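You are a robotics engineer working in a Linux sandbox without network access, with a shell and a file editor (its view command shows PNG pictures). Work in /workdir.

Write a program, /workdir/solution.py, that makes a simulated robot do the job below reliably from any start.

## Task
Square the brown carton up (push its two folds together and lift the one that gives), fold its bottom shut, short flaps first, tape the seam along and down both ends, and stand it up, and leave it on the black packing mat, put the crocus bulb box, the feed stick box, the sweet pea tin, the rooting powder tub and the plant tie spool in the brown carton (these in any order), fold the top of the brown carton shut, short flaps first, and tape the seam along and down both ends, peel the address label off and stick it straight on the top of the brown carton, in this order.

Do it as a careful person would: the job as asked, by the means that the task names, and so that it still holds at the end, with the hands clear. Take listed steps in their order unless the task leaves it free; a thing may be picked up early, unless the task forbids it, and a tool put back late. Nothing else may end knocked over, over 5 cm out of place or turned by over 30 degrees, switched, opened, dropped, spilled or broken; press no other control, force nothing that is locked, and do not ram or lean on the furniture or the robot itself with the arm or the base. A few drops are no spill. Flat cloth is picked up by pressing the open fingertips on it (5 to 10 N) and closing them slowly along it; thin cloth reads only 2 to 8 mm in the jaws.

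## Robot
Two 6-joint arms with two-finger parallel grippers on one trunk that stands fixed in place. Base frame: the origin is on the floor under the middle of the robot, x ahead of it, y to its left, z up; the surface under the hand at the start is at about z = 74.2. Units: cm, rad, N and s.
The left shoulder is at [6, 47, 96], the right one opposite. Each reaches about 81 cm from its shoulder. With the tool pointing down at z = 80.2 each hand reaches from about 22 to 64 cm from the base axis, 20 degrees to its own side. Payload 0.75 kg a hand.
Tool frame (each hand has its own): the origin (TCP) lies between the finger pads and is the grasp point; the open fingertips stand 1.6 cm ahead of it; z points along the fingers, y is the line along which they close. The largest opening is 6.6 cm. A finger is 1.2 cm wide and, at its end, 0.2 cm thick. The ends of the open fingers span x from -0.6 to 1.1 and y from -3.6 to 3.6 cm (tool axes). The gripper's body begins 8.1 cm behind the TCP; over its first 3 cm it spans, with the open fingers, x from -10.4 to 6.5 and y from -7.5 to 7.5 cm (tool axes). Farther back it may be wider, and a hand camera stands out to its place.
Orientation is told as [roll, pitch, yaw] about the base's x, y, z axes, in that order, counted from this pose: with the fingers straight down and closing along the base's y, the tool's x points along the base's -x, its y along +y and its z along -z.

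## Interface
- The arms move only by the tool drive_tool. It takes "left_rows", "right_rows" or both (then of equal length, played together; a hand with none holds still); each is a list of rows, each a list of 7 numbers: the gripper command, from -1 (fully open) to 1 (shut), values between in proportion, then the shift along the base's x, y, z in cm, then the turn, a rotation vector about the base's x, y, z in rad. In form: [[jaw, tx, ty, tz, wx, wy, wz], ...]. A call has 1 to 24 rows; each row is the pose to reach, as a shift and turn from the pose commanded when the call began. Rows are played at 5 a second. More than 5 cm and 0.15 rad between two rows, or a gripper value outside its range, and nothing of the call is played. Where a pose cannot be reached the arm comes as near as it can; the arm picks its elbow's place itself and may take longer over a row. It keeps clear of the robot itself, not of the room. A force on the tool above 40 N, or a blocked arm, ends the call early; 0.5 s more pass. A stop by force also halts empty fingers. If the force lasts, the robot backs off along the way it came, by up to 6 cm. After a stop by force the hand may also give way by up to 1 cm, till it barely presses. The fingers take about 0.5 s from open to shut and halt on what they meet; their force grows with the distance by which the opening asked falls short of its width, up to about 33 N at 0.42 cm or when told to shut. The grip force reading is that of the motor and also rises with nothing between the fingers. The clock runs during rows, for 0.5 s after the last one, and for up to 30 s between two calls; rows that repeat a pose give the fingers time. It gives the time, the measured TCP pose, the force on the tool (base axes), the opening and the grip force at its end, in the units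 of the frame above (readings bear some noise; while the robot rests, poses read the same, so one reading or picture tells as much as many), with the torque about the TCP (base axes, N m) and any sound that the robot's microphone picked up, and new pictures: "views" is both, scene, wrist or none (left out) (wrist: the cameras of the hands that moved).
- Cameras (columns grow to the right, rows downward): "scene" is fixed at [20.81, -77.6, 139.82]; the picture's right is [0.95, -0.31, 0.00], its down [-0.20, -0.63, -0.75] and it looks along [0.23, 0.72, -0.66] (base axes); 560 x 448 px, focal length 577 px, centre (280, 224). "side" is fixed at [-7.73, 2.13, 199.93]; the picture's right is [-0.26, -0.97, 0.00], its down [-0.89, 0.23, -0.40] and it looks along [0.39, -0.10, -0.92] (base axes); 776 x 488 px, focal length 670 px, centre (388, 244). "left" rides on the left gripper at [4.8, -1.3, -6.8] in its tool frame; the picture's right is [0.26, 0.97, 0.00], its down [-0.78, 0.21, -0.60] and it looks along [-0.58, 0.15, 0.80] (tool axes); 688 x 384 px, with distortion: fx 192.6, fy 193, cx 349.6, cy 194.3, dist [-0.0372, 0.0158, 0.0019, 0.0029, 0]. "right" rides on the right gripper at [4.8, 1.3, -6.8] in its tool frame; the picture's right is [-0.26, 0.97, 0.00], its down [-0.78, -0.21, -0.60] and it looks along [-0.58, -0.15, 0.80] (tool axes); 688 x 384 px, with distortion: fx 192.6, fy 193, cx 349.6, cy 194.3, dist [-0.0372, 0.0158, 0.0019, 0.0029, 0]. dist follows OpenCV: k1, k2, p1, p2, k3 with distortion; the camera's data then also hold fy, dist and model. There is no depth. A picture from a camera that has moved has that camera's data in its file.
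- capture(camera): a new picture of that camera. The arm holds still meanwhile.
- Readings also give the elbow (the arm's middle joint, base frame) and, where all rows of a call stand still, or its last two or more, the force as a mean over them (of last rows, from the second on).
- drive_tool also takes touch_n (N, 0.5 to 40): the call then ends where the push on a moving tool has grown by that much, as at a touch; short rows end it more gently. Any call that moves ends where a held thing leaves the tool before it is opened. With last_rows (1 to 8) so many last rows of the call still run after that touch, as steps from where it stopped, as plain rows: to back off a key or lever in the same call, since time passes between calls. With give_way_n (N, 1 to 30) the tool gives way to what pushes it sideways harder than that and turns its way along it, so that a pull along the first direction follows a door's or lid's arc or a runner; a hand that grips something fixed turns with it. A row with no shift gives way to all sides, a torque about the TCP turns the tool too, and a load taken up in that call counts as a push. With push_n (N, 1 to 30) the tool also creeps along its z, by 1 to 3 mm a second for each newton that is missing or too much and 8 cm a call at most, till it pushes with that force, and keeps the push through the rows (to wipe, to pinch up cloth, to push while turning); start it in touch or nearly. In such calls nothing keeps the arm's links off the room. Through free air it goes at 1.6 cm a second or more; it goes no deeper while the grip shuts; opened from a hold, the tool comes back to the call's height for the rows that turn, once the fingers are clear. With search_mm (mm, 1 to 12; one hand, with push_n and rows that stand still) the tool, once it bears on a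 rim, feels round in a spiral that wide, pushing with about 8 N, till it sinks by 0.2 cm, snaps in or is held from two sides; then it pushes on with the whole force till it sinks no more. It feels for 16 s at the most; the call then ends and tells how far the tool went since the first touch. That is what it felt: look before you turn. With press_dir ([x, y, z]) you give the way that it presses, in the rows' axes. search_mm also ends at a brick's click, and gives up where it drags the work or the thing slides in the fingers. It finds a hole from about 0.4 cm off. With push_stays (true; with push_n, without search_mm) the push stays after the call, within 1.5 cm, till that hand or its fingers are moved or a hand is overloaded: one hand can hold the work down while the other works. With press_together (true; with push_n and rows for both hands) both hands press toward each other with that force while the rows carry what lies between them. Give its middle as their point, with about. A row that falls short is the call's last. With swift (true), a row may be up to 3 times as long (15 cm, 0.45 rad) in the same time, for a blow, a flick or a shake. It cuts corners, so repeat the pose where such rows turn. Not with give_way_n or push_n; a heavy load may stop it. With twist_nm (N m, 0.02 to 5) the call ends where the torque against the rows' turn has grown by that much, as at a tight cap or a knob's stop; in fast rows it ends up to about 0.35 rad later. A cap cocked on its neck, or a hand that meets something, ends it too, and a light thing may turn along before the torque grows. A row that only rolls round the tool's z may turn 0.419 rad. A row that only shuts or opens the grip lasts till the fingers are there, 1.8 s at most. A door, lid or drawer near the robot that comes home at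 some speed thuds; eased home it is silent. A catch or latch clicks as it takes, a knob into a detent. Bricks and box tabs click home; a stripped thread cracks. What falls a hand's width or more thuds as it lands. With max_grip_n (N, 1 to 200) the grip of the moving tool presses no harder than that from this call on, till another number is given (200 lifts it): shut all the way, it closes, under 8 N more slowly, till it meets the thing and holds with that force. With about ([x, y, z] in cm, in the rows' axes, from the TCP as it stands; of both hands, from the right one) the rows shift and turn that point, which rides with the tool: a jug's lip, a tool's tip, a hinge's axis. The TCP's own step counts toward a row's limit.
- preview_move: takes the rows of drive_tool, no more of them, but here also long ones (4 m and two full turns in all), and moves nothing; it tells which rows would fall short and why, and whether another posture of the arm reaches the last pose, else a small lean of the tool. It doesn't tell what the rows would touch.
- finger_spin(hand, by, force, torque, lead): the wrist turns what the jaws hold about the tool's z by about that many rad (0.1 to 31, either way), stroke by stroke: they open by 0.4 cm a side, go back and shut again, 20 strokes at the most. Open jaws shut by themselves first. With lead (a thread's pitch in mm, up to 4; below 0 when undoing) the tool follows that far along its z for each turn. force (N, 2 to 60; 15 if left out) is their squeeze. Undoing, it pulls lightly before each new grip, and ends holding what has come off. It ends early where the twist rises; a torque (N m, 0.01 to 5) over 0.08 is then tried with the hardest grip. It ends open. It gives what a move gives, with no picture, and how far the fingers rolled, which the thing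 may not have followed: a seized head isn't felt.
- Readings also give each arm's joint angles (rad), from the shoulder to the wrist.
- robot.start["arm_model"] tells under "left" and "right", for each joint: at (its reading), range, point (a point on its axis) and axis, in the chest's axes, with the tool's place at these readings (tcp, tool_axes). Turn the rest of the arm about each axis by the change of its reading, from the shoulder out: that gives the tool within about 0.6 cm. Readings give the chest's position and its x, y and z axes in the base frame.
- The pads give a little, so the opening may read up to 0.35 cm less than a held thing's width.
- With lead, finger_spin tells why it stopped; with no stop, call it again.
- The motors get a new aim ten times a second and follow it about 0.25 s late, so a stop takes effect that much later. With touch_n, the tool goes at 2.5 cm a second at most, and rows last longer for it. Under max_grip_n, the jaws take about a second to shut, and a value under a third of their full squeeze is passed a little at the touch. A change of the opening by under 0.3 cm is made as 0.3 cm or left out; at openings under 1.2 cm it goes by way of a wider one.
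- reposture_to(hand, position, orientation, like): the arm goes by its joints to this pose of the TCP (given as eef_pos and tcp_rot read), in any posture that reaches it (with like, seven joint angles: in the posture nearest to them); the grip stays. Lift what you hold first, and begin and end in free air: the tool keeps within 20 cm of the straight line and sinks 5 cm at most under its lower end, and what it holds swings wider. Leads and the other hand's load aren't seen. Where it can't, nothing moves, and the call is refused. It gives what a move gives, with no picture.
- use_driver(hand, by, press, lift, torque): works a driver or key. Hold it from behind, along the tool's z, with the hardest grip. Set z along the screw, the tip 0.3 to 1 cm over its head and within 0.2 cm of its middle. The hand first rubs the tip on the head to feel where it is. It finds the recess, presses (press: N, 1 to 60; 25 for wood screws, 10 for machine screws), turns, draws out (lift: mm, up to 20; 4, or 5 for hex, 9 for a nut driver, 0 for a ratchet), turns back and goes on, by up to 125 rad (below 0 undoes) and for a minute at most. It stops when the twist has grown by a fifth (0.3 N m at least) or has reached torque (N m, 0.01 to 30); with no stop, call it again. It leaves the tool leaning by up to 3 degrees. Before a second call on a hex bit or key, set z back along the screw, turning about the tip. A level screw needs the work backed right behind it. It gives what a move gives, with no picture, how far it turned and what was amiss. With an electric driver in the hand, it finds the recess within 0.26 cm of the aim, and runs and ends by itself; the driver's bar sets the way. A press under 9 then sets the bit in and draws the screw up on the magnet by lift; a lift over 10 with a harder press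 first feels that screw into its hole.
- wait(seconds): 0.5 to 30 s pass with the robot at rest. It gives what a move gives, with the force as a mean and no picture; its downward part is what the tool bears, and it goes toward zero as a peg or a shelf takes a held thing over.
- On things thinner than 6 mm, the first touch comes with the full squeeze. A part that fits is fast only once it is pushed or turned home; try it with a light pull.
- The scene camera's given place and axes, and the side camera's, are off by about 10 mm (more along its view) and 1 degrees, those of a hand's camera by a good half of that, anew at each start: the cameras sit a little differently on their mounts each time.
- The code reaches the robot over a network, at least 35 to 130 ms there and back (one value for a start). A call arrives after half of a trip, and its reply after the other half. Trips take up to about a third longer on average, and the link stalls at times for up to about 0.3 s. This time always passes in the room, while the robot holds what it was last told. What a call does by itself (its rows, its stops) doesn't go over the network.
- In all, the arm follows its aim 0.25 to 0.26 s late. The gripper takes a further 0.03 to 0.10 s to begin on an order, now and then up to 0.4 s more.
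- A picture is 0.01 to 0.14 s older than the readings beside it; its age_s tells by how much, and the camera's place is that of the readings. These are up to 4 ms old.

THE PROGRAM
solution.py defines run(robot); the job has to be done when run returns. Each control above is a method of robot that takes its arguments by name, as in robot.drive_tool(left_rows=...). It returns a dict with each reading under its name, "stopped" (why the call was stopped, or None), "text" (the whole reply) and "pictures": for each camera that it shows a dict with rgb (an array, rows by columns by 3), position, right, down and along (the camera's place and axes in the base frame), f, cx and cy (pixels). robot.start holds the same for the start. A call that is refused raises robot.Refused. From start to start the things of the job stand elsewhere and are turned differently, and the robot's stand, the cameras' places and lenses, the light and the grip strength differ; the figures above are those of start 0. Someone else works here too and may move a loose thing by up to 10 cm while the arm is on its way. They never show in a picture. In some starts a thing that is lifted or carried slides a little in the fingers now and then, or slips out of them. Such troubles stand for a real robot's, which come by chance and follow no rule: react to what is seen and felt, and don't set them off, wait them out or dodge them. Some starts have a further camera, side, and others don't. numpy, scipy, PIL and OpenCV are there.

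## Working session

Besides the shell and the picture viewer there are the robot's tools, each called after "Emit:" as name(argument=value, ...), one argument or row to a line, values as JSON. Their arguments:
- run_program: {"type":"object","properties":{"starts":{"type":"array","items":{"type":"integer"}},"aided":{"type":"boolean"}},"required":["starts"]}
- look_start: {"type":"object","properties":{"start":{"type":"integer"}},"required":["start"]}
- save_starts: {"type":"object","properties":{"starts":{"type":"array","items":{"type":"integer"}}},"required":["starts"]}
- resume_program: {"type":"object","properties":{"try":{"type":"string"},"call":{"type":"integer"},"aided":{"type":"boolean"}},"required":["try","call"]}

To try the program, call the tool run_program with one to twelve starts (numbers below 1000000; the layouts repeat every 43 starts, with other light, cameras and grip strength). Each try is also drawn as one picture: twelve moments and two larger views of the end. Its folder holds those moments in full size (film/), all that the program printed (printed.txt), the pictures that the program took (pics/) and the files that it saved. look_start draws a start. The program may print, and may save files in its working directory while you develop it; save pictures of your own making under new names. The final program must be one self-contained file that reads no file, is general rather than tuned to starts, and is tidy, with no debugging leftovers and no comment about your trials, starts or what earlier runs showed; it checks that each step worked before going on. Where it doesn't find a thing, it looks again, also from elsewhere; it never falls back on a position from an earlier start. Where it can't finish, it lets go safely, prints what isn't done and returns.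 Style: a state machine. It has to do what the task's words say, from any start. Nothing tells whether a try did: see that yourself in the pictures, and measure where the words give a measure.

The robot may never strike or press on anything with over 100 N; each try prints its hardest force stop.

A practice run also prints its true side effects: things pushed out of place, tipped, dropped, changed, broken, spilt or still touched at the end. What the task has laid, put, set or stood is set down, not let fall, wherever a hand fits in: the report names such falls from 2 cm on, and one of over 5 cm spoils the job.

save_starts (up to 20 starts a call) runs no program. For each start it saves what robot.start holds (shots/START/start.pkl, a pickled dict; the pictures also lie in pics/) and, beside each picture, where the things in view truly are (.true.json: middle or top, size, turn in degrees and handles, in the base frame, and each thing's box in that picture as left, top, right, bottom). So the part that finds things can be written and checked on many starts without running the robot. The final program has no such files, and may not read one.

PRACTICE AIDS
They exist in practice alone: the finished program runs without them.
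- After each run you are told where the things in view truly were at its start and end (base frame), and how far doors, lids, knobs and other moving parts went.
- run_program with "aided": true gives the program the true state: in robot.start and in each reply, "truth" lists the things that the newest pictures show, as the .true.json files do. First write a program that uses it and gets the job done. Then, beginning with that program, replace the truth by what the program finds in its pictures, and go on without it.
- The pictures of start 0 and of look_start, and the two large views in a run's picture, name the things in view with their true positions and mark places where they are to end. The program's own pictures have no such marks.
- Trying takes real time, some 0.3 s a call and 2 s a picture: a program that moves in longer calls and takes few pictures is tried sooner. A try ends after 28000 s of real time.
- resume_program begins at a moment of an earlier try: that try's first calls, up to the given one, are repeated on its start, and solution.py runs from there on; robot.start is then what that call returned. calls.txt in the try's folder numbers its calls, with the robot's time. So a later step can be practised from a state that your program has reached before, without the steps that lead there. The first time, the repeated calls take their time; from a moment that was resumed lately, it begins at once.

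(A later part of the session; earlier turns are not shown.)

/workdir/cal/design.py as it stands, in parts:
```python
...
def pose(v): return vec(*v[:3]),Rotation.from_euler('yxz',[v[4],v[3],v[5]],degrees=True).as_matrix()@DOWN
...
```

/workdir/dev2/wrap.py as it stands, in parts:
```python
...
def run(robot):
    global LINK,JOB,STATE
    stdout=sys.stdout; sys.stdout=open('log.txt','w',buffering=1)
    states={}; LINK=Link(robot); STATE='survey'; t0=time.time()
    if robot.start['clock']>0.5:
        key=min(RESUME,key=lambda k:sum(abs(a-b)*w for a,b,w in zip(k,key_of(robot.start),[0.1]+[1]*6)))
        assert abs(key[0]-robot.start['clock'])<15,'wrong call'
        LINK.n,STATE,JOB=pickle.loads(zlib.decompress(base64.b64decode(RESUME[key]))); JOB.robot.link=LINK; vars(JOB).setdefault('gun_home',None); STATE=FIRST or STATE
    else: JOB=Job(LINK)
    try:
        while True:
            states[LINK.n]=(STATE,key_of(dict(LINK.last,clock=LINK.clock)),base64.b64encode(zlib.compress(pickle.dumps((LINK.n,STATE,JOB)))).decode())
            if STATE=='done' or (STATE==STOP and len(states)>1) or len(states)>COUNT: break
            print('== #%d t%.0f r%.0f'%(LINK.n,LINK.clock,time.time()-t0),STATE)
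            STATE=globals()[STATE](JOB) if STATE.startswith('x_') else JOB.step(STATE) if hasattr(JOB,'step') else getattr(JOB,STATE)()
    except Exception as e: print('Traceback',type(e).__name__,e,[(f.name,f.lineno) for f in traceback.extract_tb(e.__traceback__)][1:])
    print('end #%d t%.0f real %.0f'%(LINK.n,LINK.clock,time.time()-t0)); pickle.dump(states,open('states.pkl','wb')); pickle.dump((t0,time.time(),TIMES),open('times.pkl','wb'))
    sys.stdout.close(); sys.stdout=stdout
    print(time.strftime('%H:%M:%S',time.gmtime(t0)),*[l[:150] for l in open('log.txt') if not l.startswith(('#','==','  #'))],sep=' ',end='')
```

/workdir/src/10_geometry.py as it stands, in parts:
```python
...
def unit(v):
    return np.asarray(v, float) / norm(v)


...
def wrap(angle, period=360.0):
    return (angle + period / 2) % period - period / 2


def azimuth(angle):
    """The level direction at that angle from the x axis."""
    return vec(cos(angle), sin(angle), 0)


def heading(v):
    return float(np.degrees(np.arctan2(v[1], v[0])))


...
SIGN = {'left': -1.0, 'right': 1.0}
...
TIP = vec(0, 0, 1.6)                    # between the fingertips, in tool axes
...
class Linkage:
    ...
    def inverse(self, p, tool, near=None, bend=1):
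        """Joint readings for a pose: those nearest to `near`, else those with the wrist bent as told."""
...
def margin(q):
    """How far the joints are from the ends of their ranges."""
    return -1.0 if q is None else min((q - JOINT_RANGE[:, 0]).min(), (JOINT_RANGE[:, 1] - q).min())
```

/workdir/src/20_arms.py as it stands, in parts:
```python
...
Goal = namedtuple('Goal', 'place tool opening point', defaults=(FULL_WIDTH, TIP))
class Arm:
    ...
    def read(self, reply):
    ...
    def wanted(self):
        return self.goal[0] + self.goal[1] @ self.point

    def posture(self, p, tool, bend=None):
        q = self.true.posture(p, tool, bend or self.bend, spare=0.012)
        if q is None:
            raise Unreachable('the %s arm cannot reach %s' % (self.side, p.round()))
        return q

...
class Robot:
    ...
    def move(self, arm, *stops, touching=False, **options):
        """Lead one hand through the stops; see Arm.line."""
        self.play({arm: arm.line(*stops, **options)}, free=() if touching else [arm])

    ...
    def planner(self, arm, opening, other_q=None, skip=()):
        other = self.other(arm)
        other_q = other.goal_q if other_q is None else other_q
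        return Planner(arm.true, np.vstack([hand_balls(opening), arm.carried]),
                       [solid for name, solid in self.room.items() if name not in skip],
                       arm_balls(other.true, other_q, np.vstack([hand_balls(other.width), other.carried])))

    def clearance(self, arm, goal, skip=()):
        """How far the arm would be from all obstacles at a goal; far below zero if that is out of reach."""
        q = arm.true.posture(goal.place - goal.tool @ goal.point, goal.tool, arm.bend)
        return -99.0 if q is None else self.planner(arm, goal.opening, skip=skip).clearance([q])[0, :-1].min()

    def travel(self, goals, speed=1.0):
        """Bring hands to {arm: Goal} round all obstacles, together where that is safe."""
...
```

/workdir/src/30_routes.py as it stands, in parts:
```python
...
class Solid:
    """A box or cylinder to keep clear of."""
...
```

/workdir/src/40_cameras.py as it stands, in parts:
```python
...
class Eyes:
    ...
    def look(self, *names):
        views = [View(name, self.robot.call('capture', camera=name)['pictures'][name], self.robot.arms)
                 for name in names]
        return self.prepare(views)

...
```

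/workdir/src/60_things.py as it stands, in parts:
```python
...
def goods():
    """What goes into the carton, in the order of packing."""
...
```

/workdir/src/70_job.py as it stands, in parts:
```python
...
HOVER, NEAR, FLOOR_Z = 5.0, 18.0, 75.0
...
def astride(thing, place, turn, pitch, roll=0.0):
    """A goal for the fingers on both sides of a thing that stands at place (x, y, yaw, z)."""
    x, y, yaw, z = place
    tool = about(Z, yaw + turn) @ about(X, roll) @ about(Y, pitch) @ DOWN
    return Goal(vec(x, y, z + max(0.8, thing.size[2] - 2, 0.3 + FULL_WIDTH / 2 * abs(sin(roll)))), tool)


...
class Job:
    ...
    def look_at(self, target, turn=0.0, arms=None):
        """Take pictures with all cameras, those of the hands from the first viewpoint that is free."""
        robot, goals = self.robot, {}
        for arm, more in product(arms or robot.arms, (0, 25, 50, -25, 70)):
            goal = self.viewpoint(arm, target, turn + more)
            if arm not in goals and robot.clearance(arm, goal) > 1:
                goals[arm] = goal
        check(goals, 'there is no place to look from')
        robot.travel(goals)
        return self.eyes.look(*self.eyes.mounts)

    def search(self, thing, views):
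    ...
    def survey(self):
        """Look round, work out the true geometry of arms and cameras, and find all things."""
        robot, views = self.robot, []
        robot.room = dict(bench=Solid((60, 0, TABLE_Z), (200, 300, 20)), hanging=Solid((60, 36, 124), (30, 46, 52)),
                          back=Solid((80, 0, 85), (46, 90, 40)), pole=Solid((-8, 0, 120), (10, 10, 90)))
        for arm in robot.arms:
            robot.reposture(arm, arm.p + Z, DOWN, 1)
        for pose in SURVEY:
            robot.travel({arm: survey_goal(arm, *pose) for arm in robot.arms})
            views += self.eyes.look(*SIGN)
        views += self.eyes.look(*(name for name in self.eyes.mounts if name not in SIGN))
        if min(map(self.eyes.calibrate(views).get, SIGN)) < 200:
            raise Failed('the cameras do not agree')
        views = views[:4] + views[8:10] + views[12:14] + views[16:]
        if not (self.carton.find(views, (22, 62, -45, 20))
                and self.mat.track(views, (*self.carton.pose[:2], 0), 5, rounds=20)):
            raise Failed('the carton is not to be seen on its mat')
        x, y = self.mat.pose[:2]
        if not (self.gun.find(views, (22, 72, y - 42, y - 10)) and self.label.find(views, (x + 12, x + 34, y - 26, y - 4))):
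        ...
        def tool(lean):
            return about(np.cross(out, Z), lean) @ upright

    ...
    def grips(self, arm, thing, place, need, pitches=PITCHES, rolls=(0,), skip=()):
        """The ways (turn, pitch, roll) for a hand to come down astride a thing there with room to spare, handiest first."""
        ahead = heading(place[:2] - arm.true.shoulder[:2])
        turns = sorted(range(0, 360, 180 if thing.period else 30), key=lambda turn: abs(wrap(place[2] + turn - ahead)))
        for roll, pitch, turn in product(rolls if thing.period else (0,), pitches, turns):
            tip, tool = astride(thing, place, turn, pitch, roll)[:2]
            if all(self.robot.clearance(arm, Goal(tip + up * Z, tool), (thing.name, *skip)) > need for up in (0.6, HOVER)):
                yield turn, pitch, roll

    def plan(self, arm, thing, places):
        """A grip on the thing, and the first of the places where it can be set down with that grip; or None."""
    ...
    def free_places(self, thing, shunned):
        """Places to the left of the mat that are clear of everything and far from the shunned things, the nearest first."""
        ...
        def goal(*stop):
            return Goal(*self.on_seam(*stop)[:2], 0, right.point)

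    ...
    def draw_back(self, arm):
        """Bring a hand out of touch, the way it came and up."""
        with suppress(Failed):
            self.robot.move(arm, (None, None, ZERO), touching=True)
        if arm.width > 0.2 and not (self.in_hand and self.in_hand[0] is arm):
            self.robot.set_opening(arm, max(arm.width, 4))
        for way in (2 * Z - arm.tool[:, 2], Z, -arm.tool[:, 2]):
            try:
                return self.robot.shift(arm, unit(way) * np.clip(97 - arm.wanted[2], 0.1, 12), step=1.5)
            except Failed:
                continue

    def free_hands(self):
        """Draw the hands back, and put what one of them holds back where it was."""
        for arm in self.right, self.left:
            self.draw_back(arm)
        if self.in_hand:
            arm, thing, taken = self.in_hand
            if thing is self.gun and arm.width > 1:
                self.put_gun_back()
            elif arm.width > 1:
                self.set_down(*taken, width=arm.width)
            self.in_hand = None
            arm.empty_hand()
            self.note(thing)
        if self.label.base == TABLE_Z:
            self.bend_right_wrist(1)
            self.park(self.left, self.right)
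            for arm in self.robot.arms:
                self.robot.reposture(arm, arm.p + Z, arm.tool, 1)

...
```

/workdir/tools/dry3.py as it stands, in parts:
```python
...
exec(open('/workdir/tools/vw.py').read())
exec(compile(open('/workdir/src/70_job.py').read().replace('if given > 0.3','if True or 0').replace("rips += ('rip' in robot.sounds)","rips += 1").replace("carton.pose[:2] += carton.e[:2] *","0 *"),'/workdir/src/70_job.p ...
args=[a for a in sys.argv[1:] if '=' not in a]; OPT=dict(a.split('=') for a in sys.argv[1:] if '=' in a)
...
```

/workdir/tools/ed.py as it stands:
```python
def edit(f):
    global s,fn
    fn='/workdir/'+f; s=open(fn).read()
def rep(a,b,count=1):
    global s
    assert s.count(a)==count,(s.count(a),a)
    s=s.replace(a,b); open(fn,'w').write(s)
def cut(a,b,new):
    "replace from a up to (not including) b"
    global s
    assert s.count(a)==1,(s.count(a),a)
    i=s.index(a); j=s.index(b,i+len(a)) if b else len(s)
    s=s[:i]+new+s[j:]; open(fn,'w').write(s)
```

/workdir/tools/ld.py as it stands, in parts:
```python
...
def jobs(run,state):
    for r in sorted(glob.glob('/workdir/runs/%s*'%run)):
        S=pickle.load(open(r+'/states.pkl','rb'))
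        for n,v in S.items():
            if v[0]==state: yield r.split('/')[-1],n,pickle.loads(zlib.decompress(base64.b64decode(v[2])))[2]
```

```bash
cd /workdir && cat tools/ld.py | head -30; cat > tmp/e.py <<'EOF'
exec(open('tools/ed.py').read())
edit('src/70_job.py')
rep('''        """Take pictures with all cameras, those of the hands from the first viewpoint that is free."""''',
    '''        """Take pictures with the fixed cameras, and with those of the hands from the first viewpoint that is free."""''')
rep("""        robot.travel(goals)
        return self.eyes.look(*self.eyes.mounts)
""","""        robot.travel(goals)
        return self.eyes.look(*(arm.side for arm in goals), *self.eyes.fixed)
""")
rep("views += self.eyes.look(*(name for name in self.eyes.mounts if name not in SIGN))","views += self.eyes.look(*self.eyes.fixed)")
rep("hanging=Solid((60, 36, 124)","planter=Solid((60, 36, 124)")
cut('''        for way in (2 * Z - arm.tool[:, 2], Z, -arm.tool[:, 2]):''','''
    def free_hands''','''        for length, way in product((12, 7, 3), (2 * Z - arm.tool[:, 2], Z, -arm.tool[:, 2])):
            end = Goal(arm.wanted + unit(way) * np.clip(97 - arm.wanted[2], 0.1, length), arm.goal[1], arm.width, arm.point)
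            if self.robot.clearance(arm, end, set(self.robot.room) - {'planter'}) > 1:
                with suppress(Failed):
                    return self.robot.move(arm, end[:2], step=1.5)
''')
EOF
python3 tmp/e.py; grep -n "mounts" src/40_cameras.py
```

```text
import sys,glob,pickle,zlib,base64,types
src=''.join(open(f).read() for f in sorted(glob.glob('/workdir/src/*.py')))
m=types.ModuleType('solmod'); sys.modules['solmod']=m; exec(src,m.__dict__); globals().update({k:v for k,v in m.__dict__.items() if not k.startswith('__')})
np.set_printoptions(suppress=True,linewidth=200,precision=1)
def jobs(run,state):
    for r in sorted(glob.glob('/workdir/runs/%s*'%run)):
        S=pickle.load(open(r+'/states.pkl','rb'))
        for n,v in S.items():
            if v[0]==state: yield r.split('/')[-1],n,pickle.loads(zlib.decompress(base64.b64decode(v[2])))[2]
75:        self.mounts = {}                # a hand's camera in tool axes, a fixed one in the base frame
82:            self.mounts[name] = (place, axes)
99:        view.place, view.axes = place, axes = self.mounts[view.name]
110:        """Adjust the arms' geometry and the camera mounts till the views agree on their common features.
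116:                  for name in self.mounts}
133:            for name, (place, axes) in self.mounts.items():
135:                self.mounts[name] = (place + own[:3], rotation(own[3:6]) @ axes)
139:        self.gains = {name: colour_cast([view for view in views if view.name == name]) for name in self.mounts}
142:        return {name: int(((names == name) & (errors < 1.5)).sum()) for name in self.mounts}
```

```bash
cd /workdir && sed -n 66,108p src/40_cameras.py; cat > tmp/t.py <<'EOF'
exec(open('tools/ld.py').read())
J=[j for r,n,j in jobs('198_start70','make_room') if n==104][0]
t=J.goods[-1]; print(t.pose,J.mat.pose,J.spot, list(J.robot.room))
for arm in J.robot.arms:
    ahead=heading(t.pose[:2]-arm.true.shoulder[:2]); print(arm.side,ahead,arm.true.shoulder)
    for pitch in (-20,-30,-40,-50,-60,-70):
        o=[]
        for turn in range(-60,61,15):
            tip,tool=astride(t,t.place,ahead+turn,pitch)[:2]
            s=[]
            for up in (0.6,5):
                g=Goal(tip+up*Z,tool); q=arm.true.posture(g.place-g.tool@g.point,g.tool,arm.bend)
                if q is None: s.append('  -  '); continue
                names=[n for n in J.robot.room if n!=t.name]; c=J.robot.planner(arm,6.6,skip=[t.name]).clearance([q])[0,:-1]
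                s.append('%s%.1f'%(names[c.argmin()][:2],c.min()))
            o.append('/'.join(s))
        print(pitch,*o)
EOF
python3 tmp/t.py
```

```text
                    self.cover(hidden, np.vstack([a + radius * cube, b + radius * cube]))
        self.open = self.inside & (cv2.dilate(hidden, np.ones((5, 5))) == 0)


class Eyes:
    """Takes pictures and knows where the cameras truly are."""

    def __init__(self, robot):
        self.robot = robot
        self.mounts = {}                # a hand's camera in tool axes, a fixed one in the base frame
        for name, picture in robot.link.start['pictures'].items():
            place = vec(*picture['position'])
            axes = frame(picture['along'], vec(*picture['right']))
            for arm in robot.arms:
                if arm.side == name:
                    place, axes = (place - arm.p) @ arm.tool, arm.tool.T @ axes
            self.mounts[name] = (place, axes)
        self.gains = {}                 # against each camera's colour cast

    def look(self, *names):
        views = [View(name, self.robot.call('capture', camera=name)['pictures'][name], self.robot.arms)
                 for name in names]
        return self.prepare(views)

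    def prepare(self, views):
        for view in views:
            self.put(view)
            view.mask_robot()
            view.gains = self.gains.get(view.name)
        return views

    def put(self, view):
        """Place the view's camera. Returns how it shifts and turns with its mount, joints and shoulder."""
        view.place, view.axes = place, axes = self.mounts[view.name]
        if view.name not in SIGN:
            return np.eye(6)
        linkage, q, _ = view.arms[view.name]
        p, tool = linkage.forward(q)
        view.place, view.axes = p + tool @ place, tool @ axes
        by_shoulder = np.eye(6)
        by_shoulder[:3, 3:] = np.cross(np.eye(3), view.place - linkage.shoulder).T
        return np.hstack([np.kron(np.eye(2), tool), linkage.jacobian(q, place), by_shoulder])

[64.4  0.8  0. ] [ 43.6 -16.6  -0.6] [ 40.1 -10.    0. ] ['table', 'stand', 'pole', 'planter', 'leaflet', 'feeder', 'carton', 'tape gun', 'feed stick box', 'sweet pea tin', 'plant tie spool', 'crocus bulb box', 'rooting powder tub']
left -38.28878934776125 [ 5.9 46.9 96.2]
-20   -  /  -     -  /  -     -  /  -     -  /  -     -  /  -     -  /  -     -  /  -     -  /  -     -  /  -  
-30   -  /  -     -  /  -     -  /  -     -  /  -     -  /  -     -  /  -     -  /  -     -  /  -     -  /  -  
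-40   -  /  -     -  /  -     -  /  -     -  /  -     -  /  -     -  /  -     -  /  -     -  /  -     -  /  -  
-50   -  /  -     -  /  -     -  /  -     -  /le4.2   -  /le4.8   -  /le5.5   -  /  -     -  /  -     -  /  -  
-60   -  /  -     -  /  -     -  /  -     -  /le4.2   -  /  -     -  /fe4.6   -  /  -     -  /  -     -  /  -  
-70   -  /  -     -  /  -     -  /  -     -  /ta4.0   -  /  -     -  /fe3.0   -  /  -     -  /  -     -  /  -  
right 39.27076009168401 [  6.  -47.   96.1]
-20   -  /  -     -  /  -     -  /  -     -  /  -     -  /  -     -  /  -     -  /  -     -  /  -     -  /  -  
-30   -  /  -     -  /  -     -  /  -     -  /  -     -  /  -     -  /  -     -  /  -     -  /  -     -  /  -  
-40   -  /  -     -  /  -     -  /  -     -  /  -     -  /  -     -  /  -     -  /  -     -  /  -     -  /  -  
-50   -  /  -     -  /  -     -  /  -     -  /  -     -  /le4.8   -  /  -     -  /  -     -  /  -     -  /  -  
-60   -  /  -     -  /  -     -  /  -     -  /le5.5   -  /  -     -  /le4.1   -  /  -     -  /  -     -  /  -  
-70   -  /  -     -  /  -     -  /  -     -  /ta4.0   -  /  -     -  /ta4.0   -  /  -     -  /  -     -  /  -  
```

```bash
cd /workdir && sed -n 88,169p src/10_geometry.py; cat >> tmp/t.py <<'EOF'
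print()
for arm in J.robot.arms:
    ahead=heading(t.pose[:2]-arm.true.shoulder[:2])
    for pitch in (-30,-40,-50,-60,-70):
      for up in (0,1.5):
        for back in np.arange(0,5,0.2):
            tip,tool=astride(t,t.place,ahead,pitch)[:2]; p=tip+up*Z-back*azimuth(ahead)-tool@TIP
            q=arm.true.posture(p,tool,1)
            if q is not None: print(arm.side,pitch,up,'short by %.1f'%back,(q*100).astype(int)); break
EOF
python3 tmp/t.py | tail -21
```

```text
def leaning(side, angle, camera):
    """Tool axes with the fingers down, the hand leaning to `side` and its camera toward `camera`."""
    return frame(-Z * cos(angle) - side * sin(angle), camera)


def between(a, b, share):
    """The pose that lies by that share on the way from pose a to pose b."""
    return a[0] + (b[0] - a[0]) * share, rotation(rotvec_of(b[1] @ a[1].T) * share) @ a[1]


# ---------------------------------------------------------------------------- kinematics

SIGN = {'left': -1.0, 'right': 1.0}
UPPER_ARM, FOREARM, HAND = vec(5.955, 0, 30), 30.0, 19.98
JOINT_RANGE = np.array([[-3.054, 3.054], [-1.815, 1.222], [0.035, 3.107],
                        [-3.054, 3.054], [-1.833, 2.199], [-3.054, 3.054]])
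TIP = vec(0, 0, 1.6)                    # between the fingertips, in tool axes
FULL_WIDTH = 6.6


class Linkage:
    """The geometry of one arm: its shoulder's place and axes, and by how much its joints read too low."""

    def __init__(self, side):
        self.sign = SIGN[side]
        self.shoulder, self.axes, self.offset = vec(6, -47 * self.sign, 96), np.eye(3), np.zeros(6)

    def chain(self, q):
        """The TCP, the tool's axes, and each joint's axis and place, at the joint readings q."""
        s, q = self.sign, q + self.offset
        base = self.axes @ rotation(Z * s * q[0])
        upper = base @ rotation(Y * q[1])
        fore = upper @ rotation(Y * q[2])
        twisted = fore @ rotation(Z * s * q[3])
        tool = twisted @ rotation(Y * q[4]) @ rotation(Z * s * q[5])
        elbow = self.shoulder + upper @ UPPER_ARM
        wrist = elbow + fore[:, 2] * FOREARM
        axes = np.array([s * base[:, 2], base[:, 1], base[:, 1], s * fore[:, 2], twisted[:, 1], s * tool[:, 2]])
        places = np.array([self.shoulder, self.shoulder, elbow, wrist, wrist, wrist])
        return wrist + tool[:, 2] * HAND, tool, axes, places

    def forward(self, q):
        return self.chain(q)[:2]

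    def jacobian(self, q, point=ZERO):
        """How a point of the tool shifts and how the tool turns with each joint."""
        p, tool, axes, places = self.chain(q)
        return np.vstack([np.cross(axes, p + tool @ point - places).T, axes.T])

    def inverse(self, p, tool, near=None, bend=1):
        """Joint readings for a pose: those nearest to `near`, else those with the wrist bent as told."""
        s, upper, knee = self.sign, norm(UPPER_ARM), np.arctan2(UPPER_ARM[0], UPPER_ARM[2])
        wrist = (p - tool[:, 2] * HAND - self.shoulder) @ self.axes
        opening = (wrist @ wrist - upper ** 2 - FOREARM ** 2) / (2 * upper * FOREARM)
        if abs(opening) > 1:
            return None
        elbow = np.arccos(opening)
        swing = np.arctan2(wrist[1], wrist[0])
        lift = (np.arctan2(np.hypot(wrist[0], wrist[1]), wrist[2])
                - np.arctan2(FOREARM * np.sin(elbow), upper + FOREARM * np.cos(elbow)))
        m = (self.axes @ rotation(Z * swing) @ rotation(Y * (lift + elbow))).T @ tool
        first = vec(s * swing, lift - knee, elbow + knee, s * np.arctan2(m[1, 2], m[0, 2]),
                    np.arccos(np.clip(m[2, 2], -1, 1)), s * np.arctan2(m[2, 1], -m[2, 0]))
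        second = first * [1, 1, 1, 1, -1, 1] + [0, 0, 0, np.pi, 0, np.pi]
        both = [wrap(q - self.offset, 2 * np.pi) for q in (first, second)]
        if near is None:
            return both[0 if bend > 0 else 1]
        return min((near + wrap(q - near, 2 * np.pi) for q in both), key=lambda q: np.abs(q - near).sum())

    def posture(self, p, tool, bend, spare=0.05):
        """Joint readings for a pose that keep away from limits and from a stretched elbow or wrist."""
        q = self.inverse(p, tool, bend=bend)
        return q if margin(q) > spare and q[2] > 0.35 + 4 * spare and q[4] * bend > 0.05 + 3 * spare else None


def margin(q):
    """How far the joints are from the ends of their ranges."""
    return -1.0 if q is None else min((q - JOINT_RANGE[:, 0]).min(), (JOINT_RANGE[:, 1] - q).min())


-50   -  /  -     -  /  -     -  /  -     -  /le4.2   -  /le4.8   -  /le5.5   -  /  -     -  /  -     -  /  -  
-60   -  /  -     -  /  -     -  /  -     -  /le4.2   -  /  -     -  /fe4.6   -  /  -     -  /  -     -  /  -  
-70   -  /  -     -  /  -     -  /  -     -  /ta4.0   -  /  -     -  /fe3.0   -  /  -     -  /  -     -  /  -  
right 39.27076009168401 [  6.  -47.   96.1]
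-20   -  /  -     -  /  -     -  /  -     -  /  -     -  /  -     -  /  -     -  /  -     -  /  -     -  /  -  
-30   -  /  -     -  /  -     -  /  -     -  /  -     -  /  -     -  /  -     -  /  -     -  /  -     -  /  -  
-40   -  /  -     -  /  -     -  /  -     -  /  -     -  /  -     -  /  -     -  /  -     -  /  -     -  /  -  
-50   -  /  -     -  /  -     -  /  -     -  /  -     -  /le4.8   -  /  -     -  /  -     -  /  -     -  /  -  
-60   -  /  -     -  /  -     -  /  -     -  /le5.5   -  /  -     -  /le4.1   -  /  -     -  /  -     -  /  -  
-70   -  /  -     -  /  -     -  /  -     -  /ta4.0   -  /  -     -  /ta4.0   -  /  -     -  /  -     -  /  -  

left -30 0 short by 4.8 [ 66 116  66   1  80   6]
left -30 1.5 short by 4.4 [ 66 116  61   1  85   6]
left -40 0 short by 2.4 [ 66 116  74   1  55   6]
left -40 1.5 short by 1.8 [ 66 116  67   1  61   6]
left -50 0 short by 0.8 [ 66 116  83   2  28   6]
left -50 1.5 short by 0.0 [ 66 117  76   2  34   6]
right -40 0 short by 3.4 [ 68 116  75   0  54   1]
right -40 1.5 short by 2.8 [ 68 116  68   0  60   1]
right -50 0 short by 1.6 [ 68 117  82   0  28   1]
right -50 1.5 short by 1.0 [ 68 117  77   0  34   1]
```

```bash
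cd /workdir && cat > tmp/e.py <<'EOF'
exec(open('tools/ed.py').read())
edit('src/40_cameras.py')
rep("""        self.gains = {}                 # against""","""        self.fixed = [name for name in self.mounts if name not in SIGN]
        self.gains = {}                 # against""")
edit('src/20_arms.py')
rep("def clearance(self, arm, goal, skip=()):","def clearance(self, arm, goal, skip=(), spare=0.05):")
rep("goal.tool, arm.bend)\n","goal.tool, arm.bend, spare)\n")
edit('src/70_job.py')
rep("""            if all(self.robot.clearance(arm, Goal(tip + up * Z, tool), (thing.name, *skip)) > need for up in (0.6, HOVER)):""",
"""            if all(self.robot.clearance(arm, Goal(tip + up * Z, tool), (thing.name, *skip), 0.05 if need else 0.02) > need
                   for up in (0.6, HOVER)):""")
edit('dev2/wrap.py')
rep("vars(JOB).setdefault('gun_home',None);","vars(JOB).setdefault('gun_home',None); JOB.eyes.fixed=[n for n in JOB.eyes.mounts if n not in SIGN];")
edit('tmp/t.py')
cut("for arm in J.robot.arms:\n    ahead=heading(t.pose[:2]-arm.true.shoulder[:2]); print","","print(J.plan(J.left,t,J.free_places(t,())))")
EOF
python3 tmp/e.py; python3 tmp/t.py; ./mk -r 198_start66 'seal:0' STOP=put_gun_away QUIET=0 SIDE=1 tmp/look.py
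```

```text
[64.4  0.8  0. ] [ 43.6 -16.6  -0.6] [ 40.1 -10.    0. ] ['table', 'stand', 'pole', 'planter', 'leaflet', 'feeder', 'carton', 'tape gun', 'feed stick box', 'sweet pea tin', 'plant tie spool', 'crocus bulb box', 'rooting powder tub']
None
198_start66 129; 
```

```bash
cd /workdir && cat >> tmp/t.py <<'EOF'

arm=J.left; ahead=heading(t.pose[:2]-arm.true.shoulder[:2])
for pitch in (-44,-47,-50,-53,-56,-60):
    o=[]
    for turn in (-22,-15,-8,0,8,15,22):
        tip,tool=astride(t,t.place,ahead+turn,pitch)[:2]
        q=arm.true.inverse(tip+0.6*Z-tool@TIP,tool); o.append('%.3f/%.2f'%(margin(q),q[4]) if q is not None else '-')
    print(pitch,*o)
print([len(list(J.grips(arm,t,p,0,(-50,)))) for p in J.free_places(t,())])
EOF
python3 tmp/t.py
```

```text
[64.4  0.8  0. ] [ 43.6 -16.6  -0.6] [ 40.1 -10.    0. ] ['table', 'stand', 'pole', 'planter', 'leaflet', 'feeder', 'carton', 'tape gun', 'feed stick box', 'sweet pea tin', 'plant tie spool', 'crocus bulb box', 'rooting powder tub']
None
-44 - -0.112/0.71 -0.057/0.61 -0.039/0.57 -0.056/0.61 -0.111/0.71 -
-47 -0.137/0.73 -0.048/0.58 -0.010/0.49 0.004/0.45 -0.009/0.49 -0.048/0.58 -0.137/0.73
-50 -0.079/0.63 -0.014/0.48 0.019/0.38 0.031/0.34 0.019/0.38 -0.013/0.48 -0.078/0.63
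-53 -0.049/0.56 0.007/0.41 0.037/0.29 0.049/0.23 0.037/0.29 0.008/0.41 -0.048/0.56
-56 -0.032/0.51 0.019/0.36 0.048/0.22 0.058/0.13 0.048/0.22 0.020/0.36 -0.032/0.51
-60 -0.023/0.48 0.025/0.33 0.052/0.18 0.063/0.03 0.052/0.18 0.026/0.32 -0.023/0.47
[2, 3, 3, 3, 3, 4, 4, 4, 4, 5, 3, 5, 3, 4, 5, 4, 4, 4, 7, 5, 7, 6, 4, 5, 6, 8, 4, 5, 8, 6, 6, 8, 7, 7, 8, 7, 9, 8, 8, 9]
```

Emit:
resume_program(
  try="198_start66",
  call=129,
  aided=true,
)

```text
start 66: the program ran to its end; ended at 344 s after 98 calls; force stops 0; side effects: sw carton front bottom is still touched; sw gun is still touched; picture: runs/199_start66/film.png
truly, at the start (base frame, cm): brown carton middle [34.7, -6.2, 74.4], turned -78.0 degrees; black packing mat top [38.5, -12.0, 74.2], turned 90.0 degrees; crocus bulb box middle [30.6, 19.0, 76.0], turned -150.0 degrees; brown carton inside top [30.4, -7.1, 82.0], turned -78.0 degrees; feed stick box middle [45.1, 19.2, 75.2], turned -166.0 degrees; sweet pea tin middle [56.6, 16.6, 75.1], turned -12.0 degrees; rooting powder tub middle [57.7, -2.6, 76.0], turned 9.0 degrees; plant tie spool middle [57.1, 5.5, 76.0], turned -124.0 degrees; address label middle [65.5, -24.3, 81.5], turned -94.0 degrees; brown carton left wall middle [34.0, -2.7, 75.0], turned to 2.0 degrees (shut 90.0, open 0.0); brown carton back bottom flap middle [29.2, -22.7, 75.3], turned to 0.0 degrees (shut 90.0, open 0.0); brown carton back wall middle [37.9, -20.8, 75.3], turned to 178.0 degrees (shut 90.0, open 0.0); brown carton left top flap middle [42.3, -0.9, 75.0], turned to 0.0 degrees (shut 90.0, open 0.0); brown carton front bottom flap middle [26.0, -8.0, 74.4], turned to 0.0 degrees (shut 90.0, open 0.0); brown carton left bottom flap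 middle [25.7, -4.5, 75.0], turned to 0.0 degrees (shut 90.0, open 0.0); brown carton right bottom flap middle [30.3, -26.0, 74.6], turned to -0.0 degrees (shut 90.0, open 0.0)
truly, at the end (base frame, cm): brown carton middle [42.5, -5.9, 86.8], turned 135.0 degrees; crocus bulb box middle [29.9, 28.7, 76.0], turned 142.0 degrees; brown carton inside top [37.0, -11.3, 91.3], turned 135.0 degrees; feed stick box middle [45.1, 19.2, 75.2], turned -166.0 degrees; sweet pea tin middle [56.6, 16.6, 75.1], turned -12.0 degrees; rooting powder tub middle [57.7, -2.6, 76.0], turned 9.0 degrees; plant tie spool middle [57.1, 5.5, 76.0], turned -124.0 degrees; address label middle [65.5, -24.3, 81.5], turned -94.0 degrees; brown carton front bottom flap middle [39.8, -8.5, 91.9], turned to 90.4 degrees (shut 90.0, open 0.0); red tape gun middle [20.6, 6.1, 110.3], turned -49.0 degrees; brown carton left bottom flap middle [42.1, -16.2, 91.3], turned to 93.8 degrees (shut 90.0, open 0.0); brown carton back bottom flap middle [33.9, -13.5, 91.9], turned to 90.2 degrees (shut 90.0, open 0.0); brown carton right bottom flap middle [31.5, -5.9, 91.2], turned to 95.0 degrees (shut 90.0, open 0.0); brown carton left wall middle [44.7, -19.0, 86.8], turned to 87.6 degrees (shut 90.0, open 0.0); brown carton right wall middle [29.0, -3.1, 86.8], turned to 87.6 degrees (shut 90.0, open 0.0); brown carton back wall middle [31.2, -16.2, 86.8], turned to 92.4 degrees (shut 90.0, open 0.0)
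truly, parts that move: brown carton left wall turns from 90 (shut) to 0 (open) degrees: 2 at the start, 2 to 135 on the way, 87.6 at the end; brown carton back bottom flap turns from 90 (shut) to 0 (open) degrees: 0 at the start, -2 to 90.5 on the way, 90.2 at the end; brown carton back wall turns from 90 (shut) to 0 (open) degrees: 178 at the start, 45 to 178 on the way, 92.4 at the end; brown carton left top flap turns from 90 (shut) to 0 (open) degrees: 0 at the start, 0 to 0 on the way, 0 at the end; brown carton front bottom flap turns from 90 (shut) to 0 (open) degrees: 0 at the start, 0 to 90.4 on the way, 90.4 at the end; brown carton left bottom flap turns from 90 (shut) to 0 (open) degrees: 0 at the start, 0 to 157.9 on the way, 93.8 at the end; brown carton right bottom flap turns from 90 (shut) to 0 (open) degrees: -0 at the start, -0 to 159.6 on the way, 95 at the end; brown carton back top flap turns from 90 (shut) to 0 (open) degrees: 0 at the start, -0.8 to 2.1 on the way, 1.5 at the end
16:31:25 end #227 t344 real 104
```

```bash
cd /workdir && grep -v "^#[0-9]* \(gun\|up\|right down\|down\|held\)" runs/199_start66/log.txt | cut -c1-150
```

```text
== #129 t218 r0 seal
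#141 see carton [ 36.8 -11.  -46.    1.1  90.   90.   87.   90. ] q1.7 moved 0.2 carton off [ 0.4 -0.2  1. ]_[42.4 -6.  86.8] y135 t90 bbf90 bw92 fbf9
#145 see tape gun [ 58.8 -39.5  20.2] q1.7 moved 0.1 None
#155 inhand h[-4.4  0.1 -1.5] c[ 4.9 -1.7 -1.6] lean -2.1 w1.90 roll 10.5
#158 looked -1.8 z-1.6 h[-4.3  0.  -1.5] c[ 5.  -1.7 -1.7] lean -2.8 w1.90
#lags 12.399999999999995 [0 0 0 0 3 6]
#172 [12.4 -0.1 -3.2] rel [ 12.3  -0.   -3.8 -49.7  -2.4] F [ 3  4 -6] w1.90 carton off [-0.2 -0.1  1. ]
#175 [12.4 -0.1 -3.2] rel [ 12.3   0.1  -3.8 -50.   -2.8] F [ 7  4 -6] w1.90 carton off [-0.2 -0.1  1. ]
#178 [12.3 -0.  -3.2] rel [ 12.2  -0.1  -3.7 -50.4  -2.3] F [ 8  4 -7] w1.90 carton off [-0.2 -0.1  1. ]
  #179 heard rip
#181 [12.3 -0.1 -3.2] rel [ 12.2   0.   -3.8 -50.   -2.8] F [ 7  2 -4] w1.91 carton off [-0.2 -0.1  1. ]
  #182 heard rip
#184 [12.1 -0.1  0.5] rel [ 12.3  -0.1  -0.5 -49.4  -1.9] F [  6  -1 -10] w1.94 carton off [-0.2 -0.1  1. ]
#187 [12.2 -0.1  0.5] rel [ 12.3   0.   -0.7 -48.6  -1.9] F [  0  -1 -10] w1.94 carton off [-0.2 -0.1  1. ]
#190 [10.8  0.   3.1] rel [11.3  0.5  2.3 -9.4 -0.9] F [ 4  7 -5] w1.91 carton off [-0.2 -0.1  1. ]
#191 looked -1.6 z-1.7 h[-4.2  0.1 -1.6] c[ 5.1 -1.8 -1.6] lean -1.7 w1.91
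  #193 heard rip
#195 [9.5 0.1 2. ] rel [ 9.6  0.3  1.3 -9.8 -0.4] F [2 2 8] w1.91 carton off [-0.2 -0.2  1. ]
  #196 heard rrip
#198 [ 3.4 -0.1  1.9] rel [ 3.5  0.2  1.4 -5.1 -0.1] F [2 5 6] w1.91 carton off [-0.2 -0.3  1. ]
  #201 heard rrrip
#203 [-9.   0.1  1.9] rel [-8.5  0.5  1.4 24.4  0.3] F [ 4 -4  4] w1.90 carton off [-0.2 -0.2  1. ]
#205 tilt -50 70 70 l[ 0.3 -0.   0.4] F[ 0 -1 19] w0.0 r[0.1 0.1 0.2] F[ 0 -5  4] w1.9 _[42.4 -6.  86.8] y135 t90 bbf90 bw92 fbf90 lbf93 lw87 rbf95 rw
  #206 heard rip
#208 [-14.8  -0.1  -0.6] rel [-14.1   0.   -0.8  70.1   3.3] F [ 8 -6 -2] w1.90 carton off [-0.2 -0.1  1. ]
#208 inhand h[-4.3  0.1 -1.2] c[ 5.  -1.7 -1.6] lean -3.9 w1.90
#lags 13.099999999999994 [-1 -2 -2 -2  0  3  5]
  #218 heard rrip
#220 [-12.1  -0.1  -3.3] rel [-12.9   0.3  -3.7  70.7   1.6] F [-5  1 -1] w1.92 carton off [ 1.2 -0.1  1. ]
#223 [-12.2  -0.1  -3.7] rel [-12.9   0.2  -4.1  70.2   2. ] F [ 1  0 -1] w1.92 carton off [ 1.2 -0.1  1. ]
  #224 heard snap
#227 [-22.   -0.1   4.1] rel [-23.2   0.2   3.5  22.7   1.6] F [ 0  0 -9] w1.92 carton off [ 1.2 -0.1  1. ]
end #227 t344 real 104
```

```bash
cd /workdir && python3 -c "
import cv2,numpy as np
cv2.imwrite('tmp/a.png',np.hstack([cv2.imread('runs/198_start%d/ends_bottom.png'%k) for k in (66,79)]))"; sed -n '/^== .* seal/,/^== .*put_gun/p' runs/198_start66/log.txt | head -24 | cut -c1-150; sed -n 150,200p runs/198_start66/calls.txt | awk '{printf "%s:%s:%s ",$1,$2,substr($4,1,1)}'
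```

```text
== #129 t218 r401 seal
#142 see carton [ 36.8 -11.2 -45.2   1.9  90.   90.   86.7  90. ] q1.7 moved 0.4 carton off [ 0.2 -0.1  0.2]_[42.3 -6.  86.8] y135 t90 bbf90 bw92 fbf9
#146 see tape gun [ 58.8 -39.6  20. ] q1.7 moved 0.2 None
#156 inhand h[-5.1  0.1 -1.1] c[ 4.3 -1.6 -0.9] lean -0.4 w2.18 roll 10.5
#159 looked 0.5 z-0.9 h[-5.  0. -1.] c[ 4.3 -1.7 -0.9] lean -0.5 w2.18
#lags 11.799999999999994 [0 0 0 0 0 1 4 7]
  #174 heard rip
  #175 heard rip
#178 looked -0.3 z-0.9 h[-5.   0.1 -0.9] c[ 4.4 -1.8 -0.9] lean -1.3 w2.18
  #181 heard rrip
  #184 heard rrrrip
#187 inhand h[-5.   0.1 -0.7] c[ 4.5 -1.7 -0.7] lean -1.8 w2.18
#lags 12.199999999999992 [-1 -2 -1 -2 -2 -1 -1 -1  1  4]
  #200 heard rip
  #203 heard snap
== #203 t344 r508 put_gun_away
== #519 t894 r951 seal
#532 see carton [ 37.2 -10.2 -50.1  -1.5  90.   90.   86.7  90. ] q1.9 moved 0.3 carton off [ 0.2 -0.1  0.1]_[ 31.4 -15.4  79.4] y130 t90 btf90 bw92 f
#536 see tape gun [ 59.  -39.3  21.1] q1.7 moved 0.0 None
#545 inhand h[-4.6  0.2 -1.3] c[ 4.7 -1.6 -1.6] lean -3.0 w2.02 roll 10.5
#548 looked -2.2 z-1.4 h[-4.6  0.1 -1.4] c[ 4.8 -1.8 -1.6] lean -3.0 w2.02
#lags 12.099999999999994 [-2 -1 -2 -2 -1  2  6]
  #562 heard rip
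  #563 heard rip
150:259.9:d 151:265.3:d 152:267.6:d 153:268.6:d 154:271.4:d 155:272.6:d 156:273.6:d 157:273.6:c 158:275.9:d 159:275.9:c 160:276.6:c 161:279.2:d 162:280.6:d 163:281.4:d 164:282.1:d 165:282.9:d 166:283.7:d 167:284.5:d 168:285.2:d 169:286.0:d 170:286.8:d 171:288.2:d 172:289.1:d 173:290.1:d 174:291.1:d 175:292.9:d 176:293.9:d 177:298.9:d 178:298.9:c 179:299.8:c 180:301.8:d 181:304.1:d 182:305.9:d 183:310.6:d 184:315.8:d 185:317.0:d 186:318.3:d 187:323.6:d 188:323.6:c 189:325.4:d 190:326.2:d 191:327.0:d 192:327.8:d 193:328.5:d 194:329.3:d 195:330.1:d 196:331.1:d 197:331.8:d 198:332.6:d 199:333.4:d 200:335.4:d 
```

View /workdir/tmp/a.png

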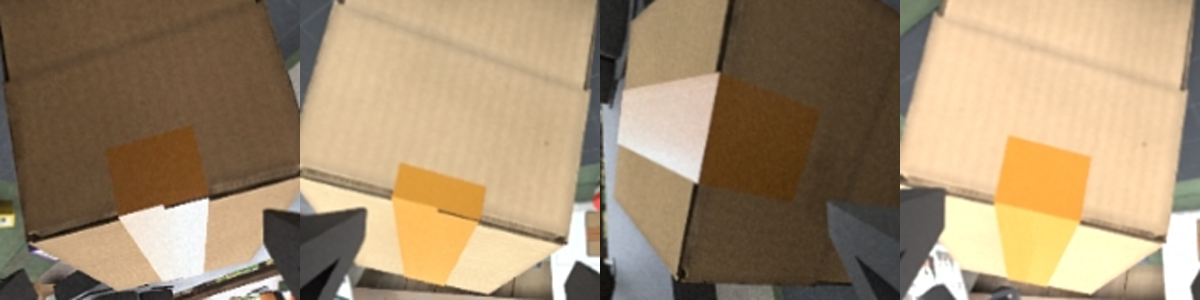

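```bash
cd /workdir && sed -n 1,50p src/40_cameras.py
```

```text
# ---------------------------------------------------------------------------- cameras

TABLE_Z, MAT_Z = 74.0, 74.2
STAND = Solid((0, 0, 76), (41, 120, 12))
FINGER_HULL = np.array([[x, y, z] for xs, ys, z in (((-.75, .75), (-.1, .4), 1.75), ((-4.5, 2.9), (-.1, 4), -8.1))
                        for x in xs for y in ys])


class View:
    """A picture without distortion, the camera that took it, and the part that the robot hides."""

    def __init__(self, name, picture, arms):
        self.name = name
        self.matrix = np.array([[picture['f'], 0, picture['cx'] - 0.5],
                                [0, picture.get('fy', picture['f']), picture['cy'] - 0.5], [0, 0, 1]])
        distortion = np.array(picture.get('dist', np.zeros(5)), float)
        self.rgb = cv2.undistort(np.ascontiguousarray(picture['rgb']), self.matrix, distortion)
        self.size = self.rgb.shape[:2]
        self.inside = cv2.undistort(np.full(self.size, 255, np.uint8), self.matrix, distortion) == 255
        self.arms = {arm.side: (arm.true, arm.q, arm.width) for arm in arms}
        self.place = self.axes = self.open = self.gains = self.colours = None

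    def homogeneous(self, points):
        return (points - self.place) @ (self.axes @ self.matrix.T)

    def pixels(self, points):
        h = self.homogeneous(points)
        return h[..., :2] / np.maximum(h[..., 2:], 1e-3)

    def own_rays(self, pixels):
        rays = np.concatenate([pixels, np.ones(pixels.shape[:-1] + (1,))], -1) @ np.linalg.inv(self.matrix).T
        return rays / np.linalg.norm(rays, axis=-1, keepdims=True)

    def on_level(self, pixels, z):
        """Where the pixels' rays meet the height z; far away if they don't."""
        rays = self.own_rays(pixels) @ self.axes.T
        return self.place + rays * ((z - self.place[2]) / np.minimum(rays[..., 2:], -1e-3))

    def sample(self, image, points):
        """The image's values at those of the points that are in open view, and which these are."""
        u, v = self.pixels(points).round().astype(int).T
        seen = (u >= 0) & (v >= 0) & (u < self.size[1]) & (v < self.size[0]) & (self.homogeneous(points)[:, 2] > 1)
        seen[seen] = self.open[v[seen], u[seen]]
        return image[v[seen], u[seen]], seen

    def cover(self, mask, corners):
        """Set the mask where the convex hull of the corners shows."""
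        shares = np.linspace(0, 1, 12)[:, None, None, None]
        points = (corners[:, None] * shares + corners * (1 - shares)).reshape(-1, 3)
        points = points[self.homogeneous(points)[:, 2] > 0.4]
```

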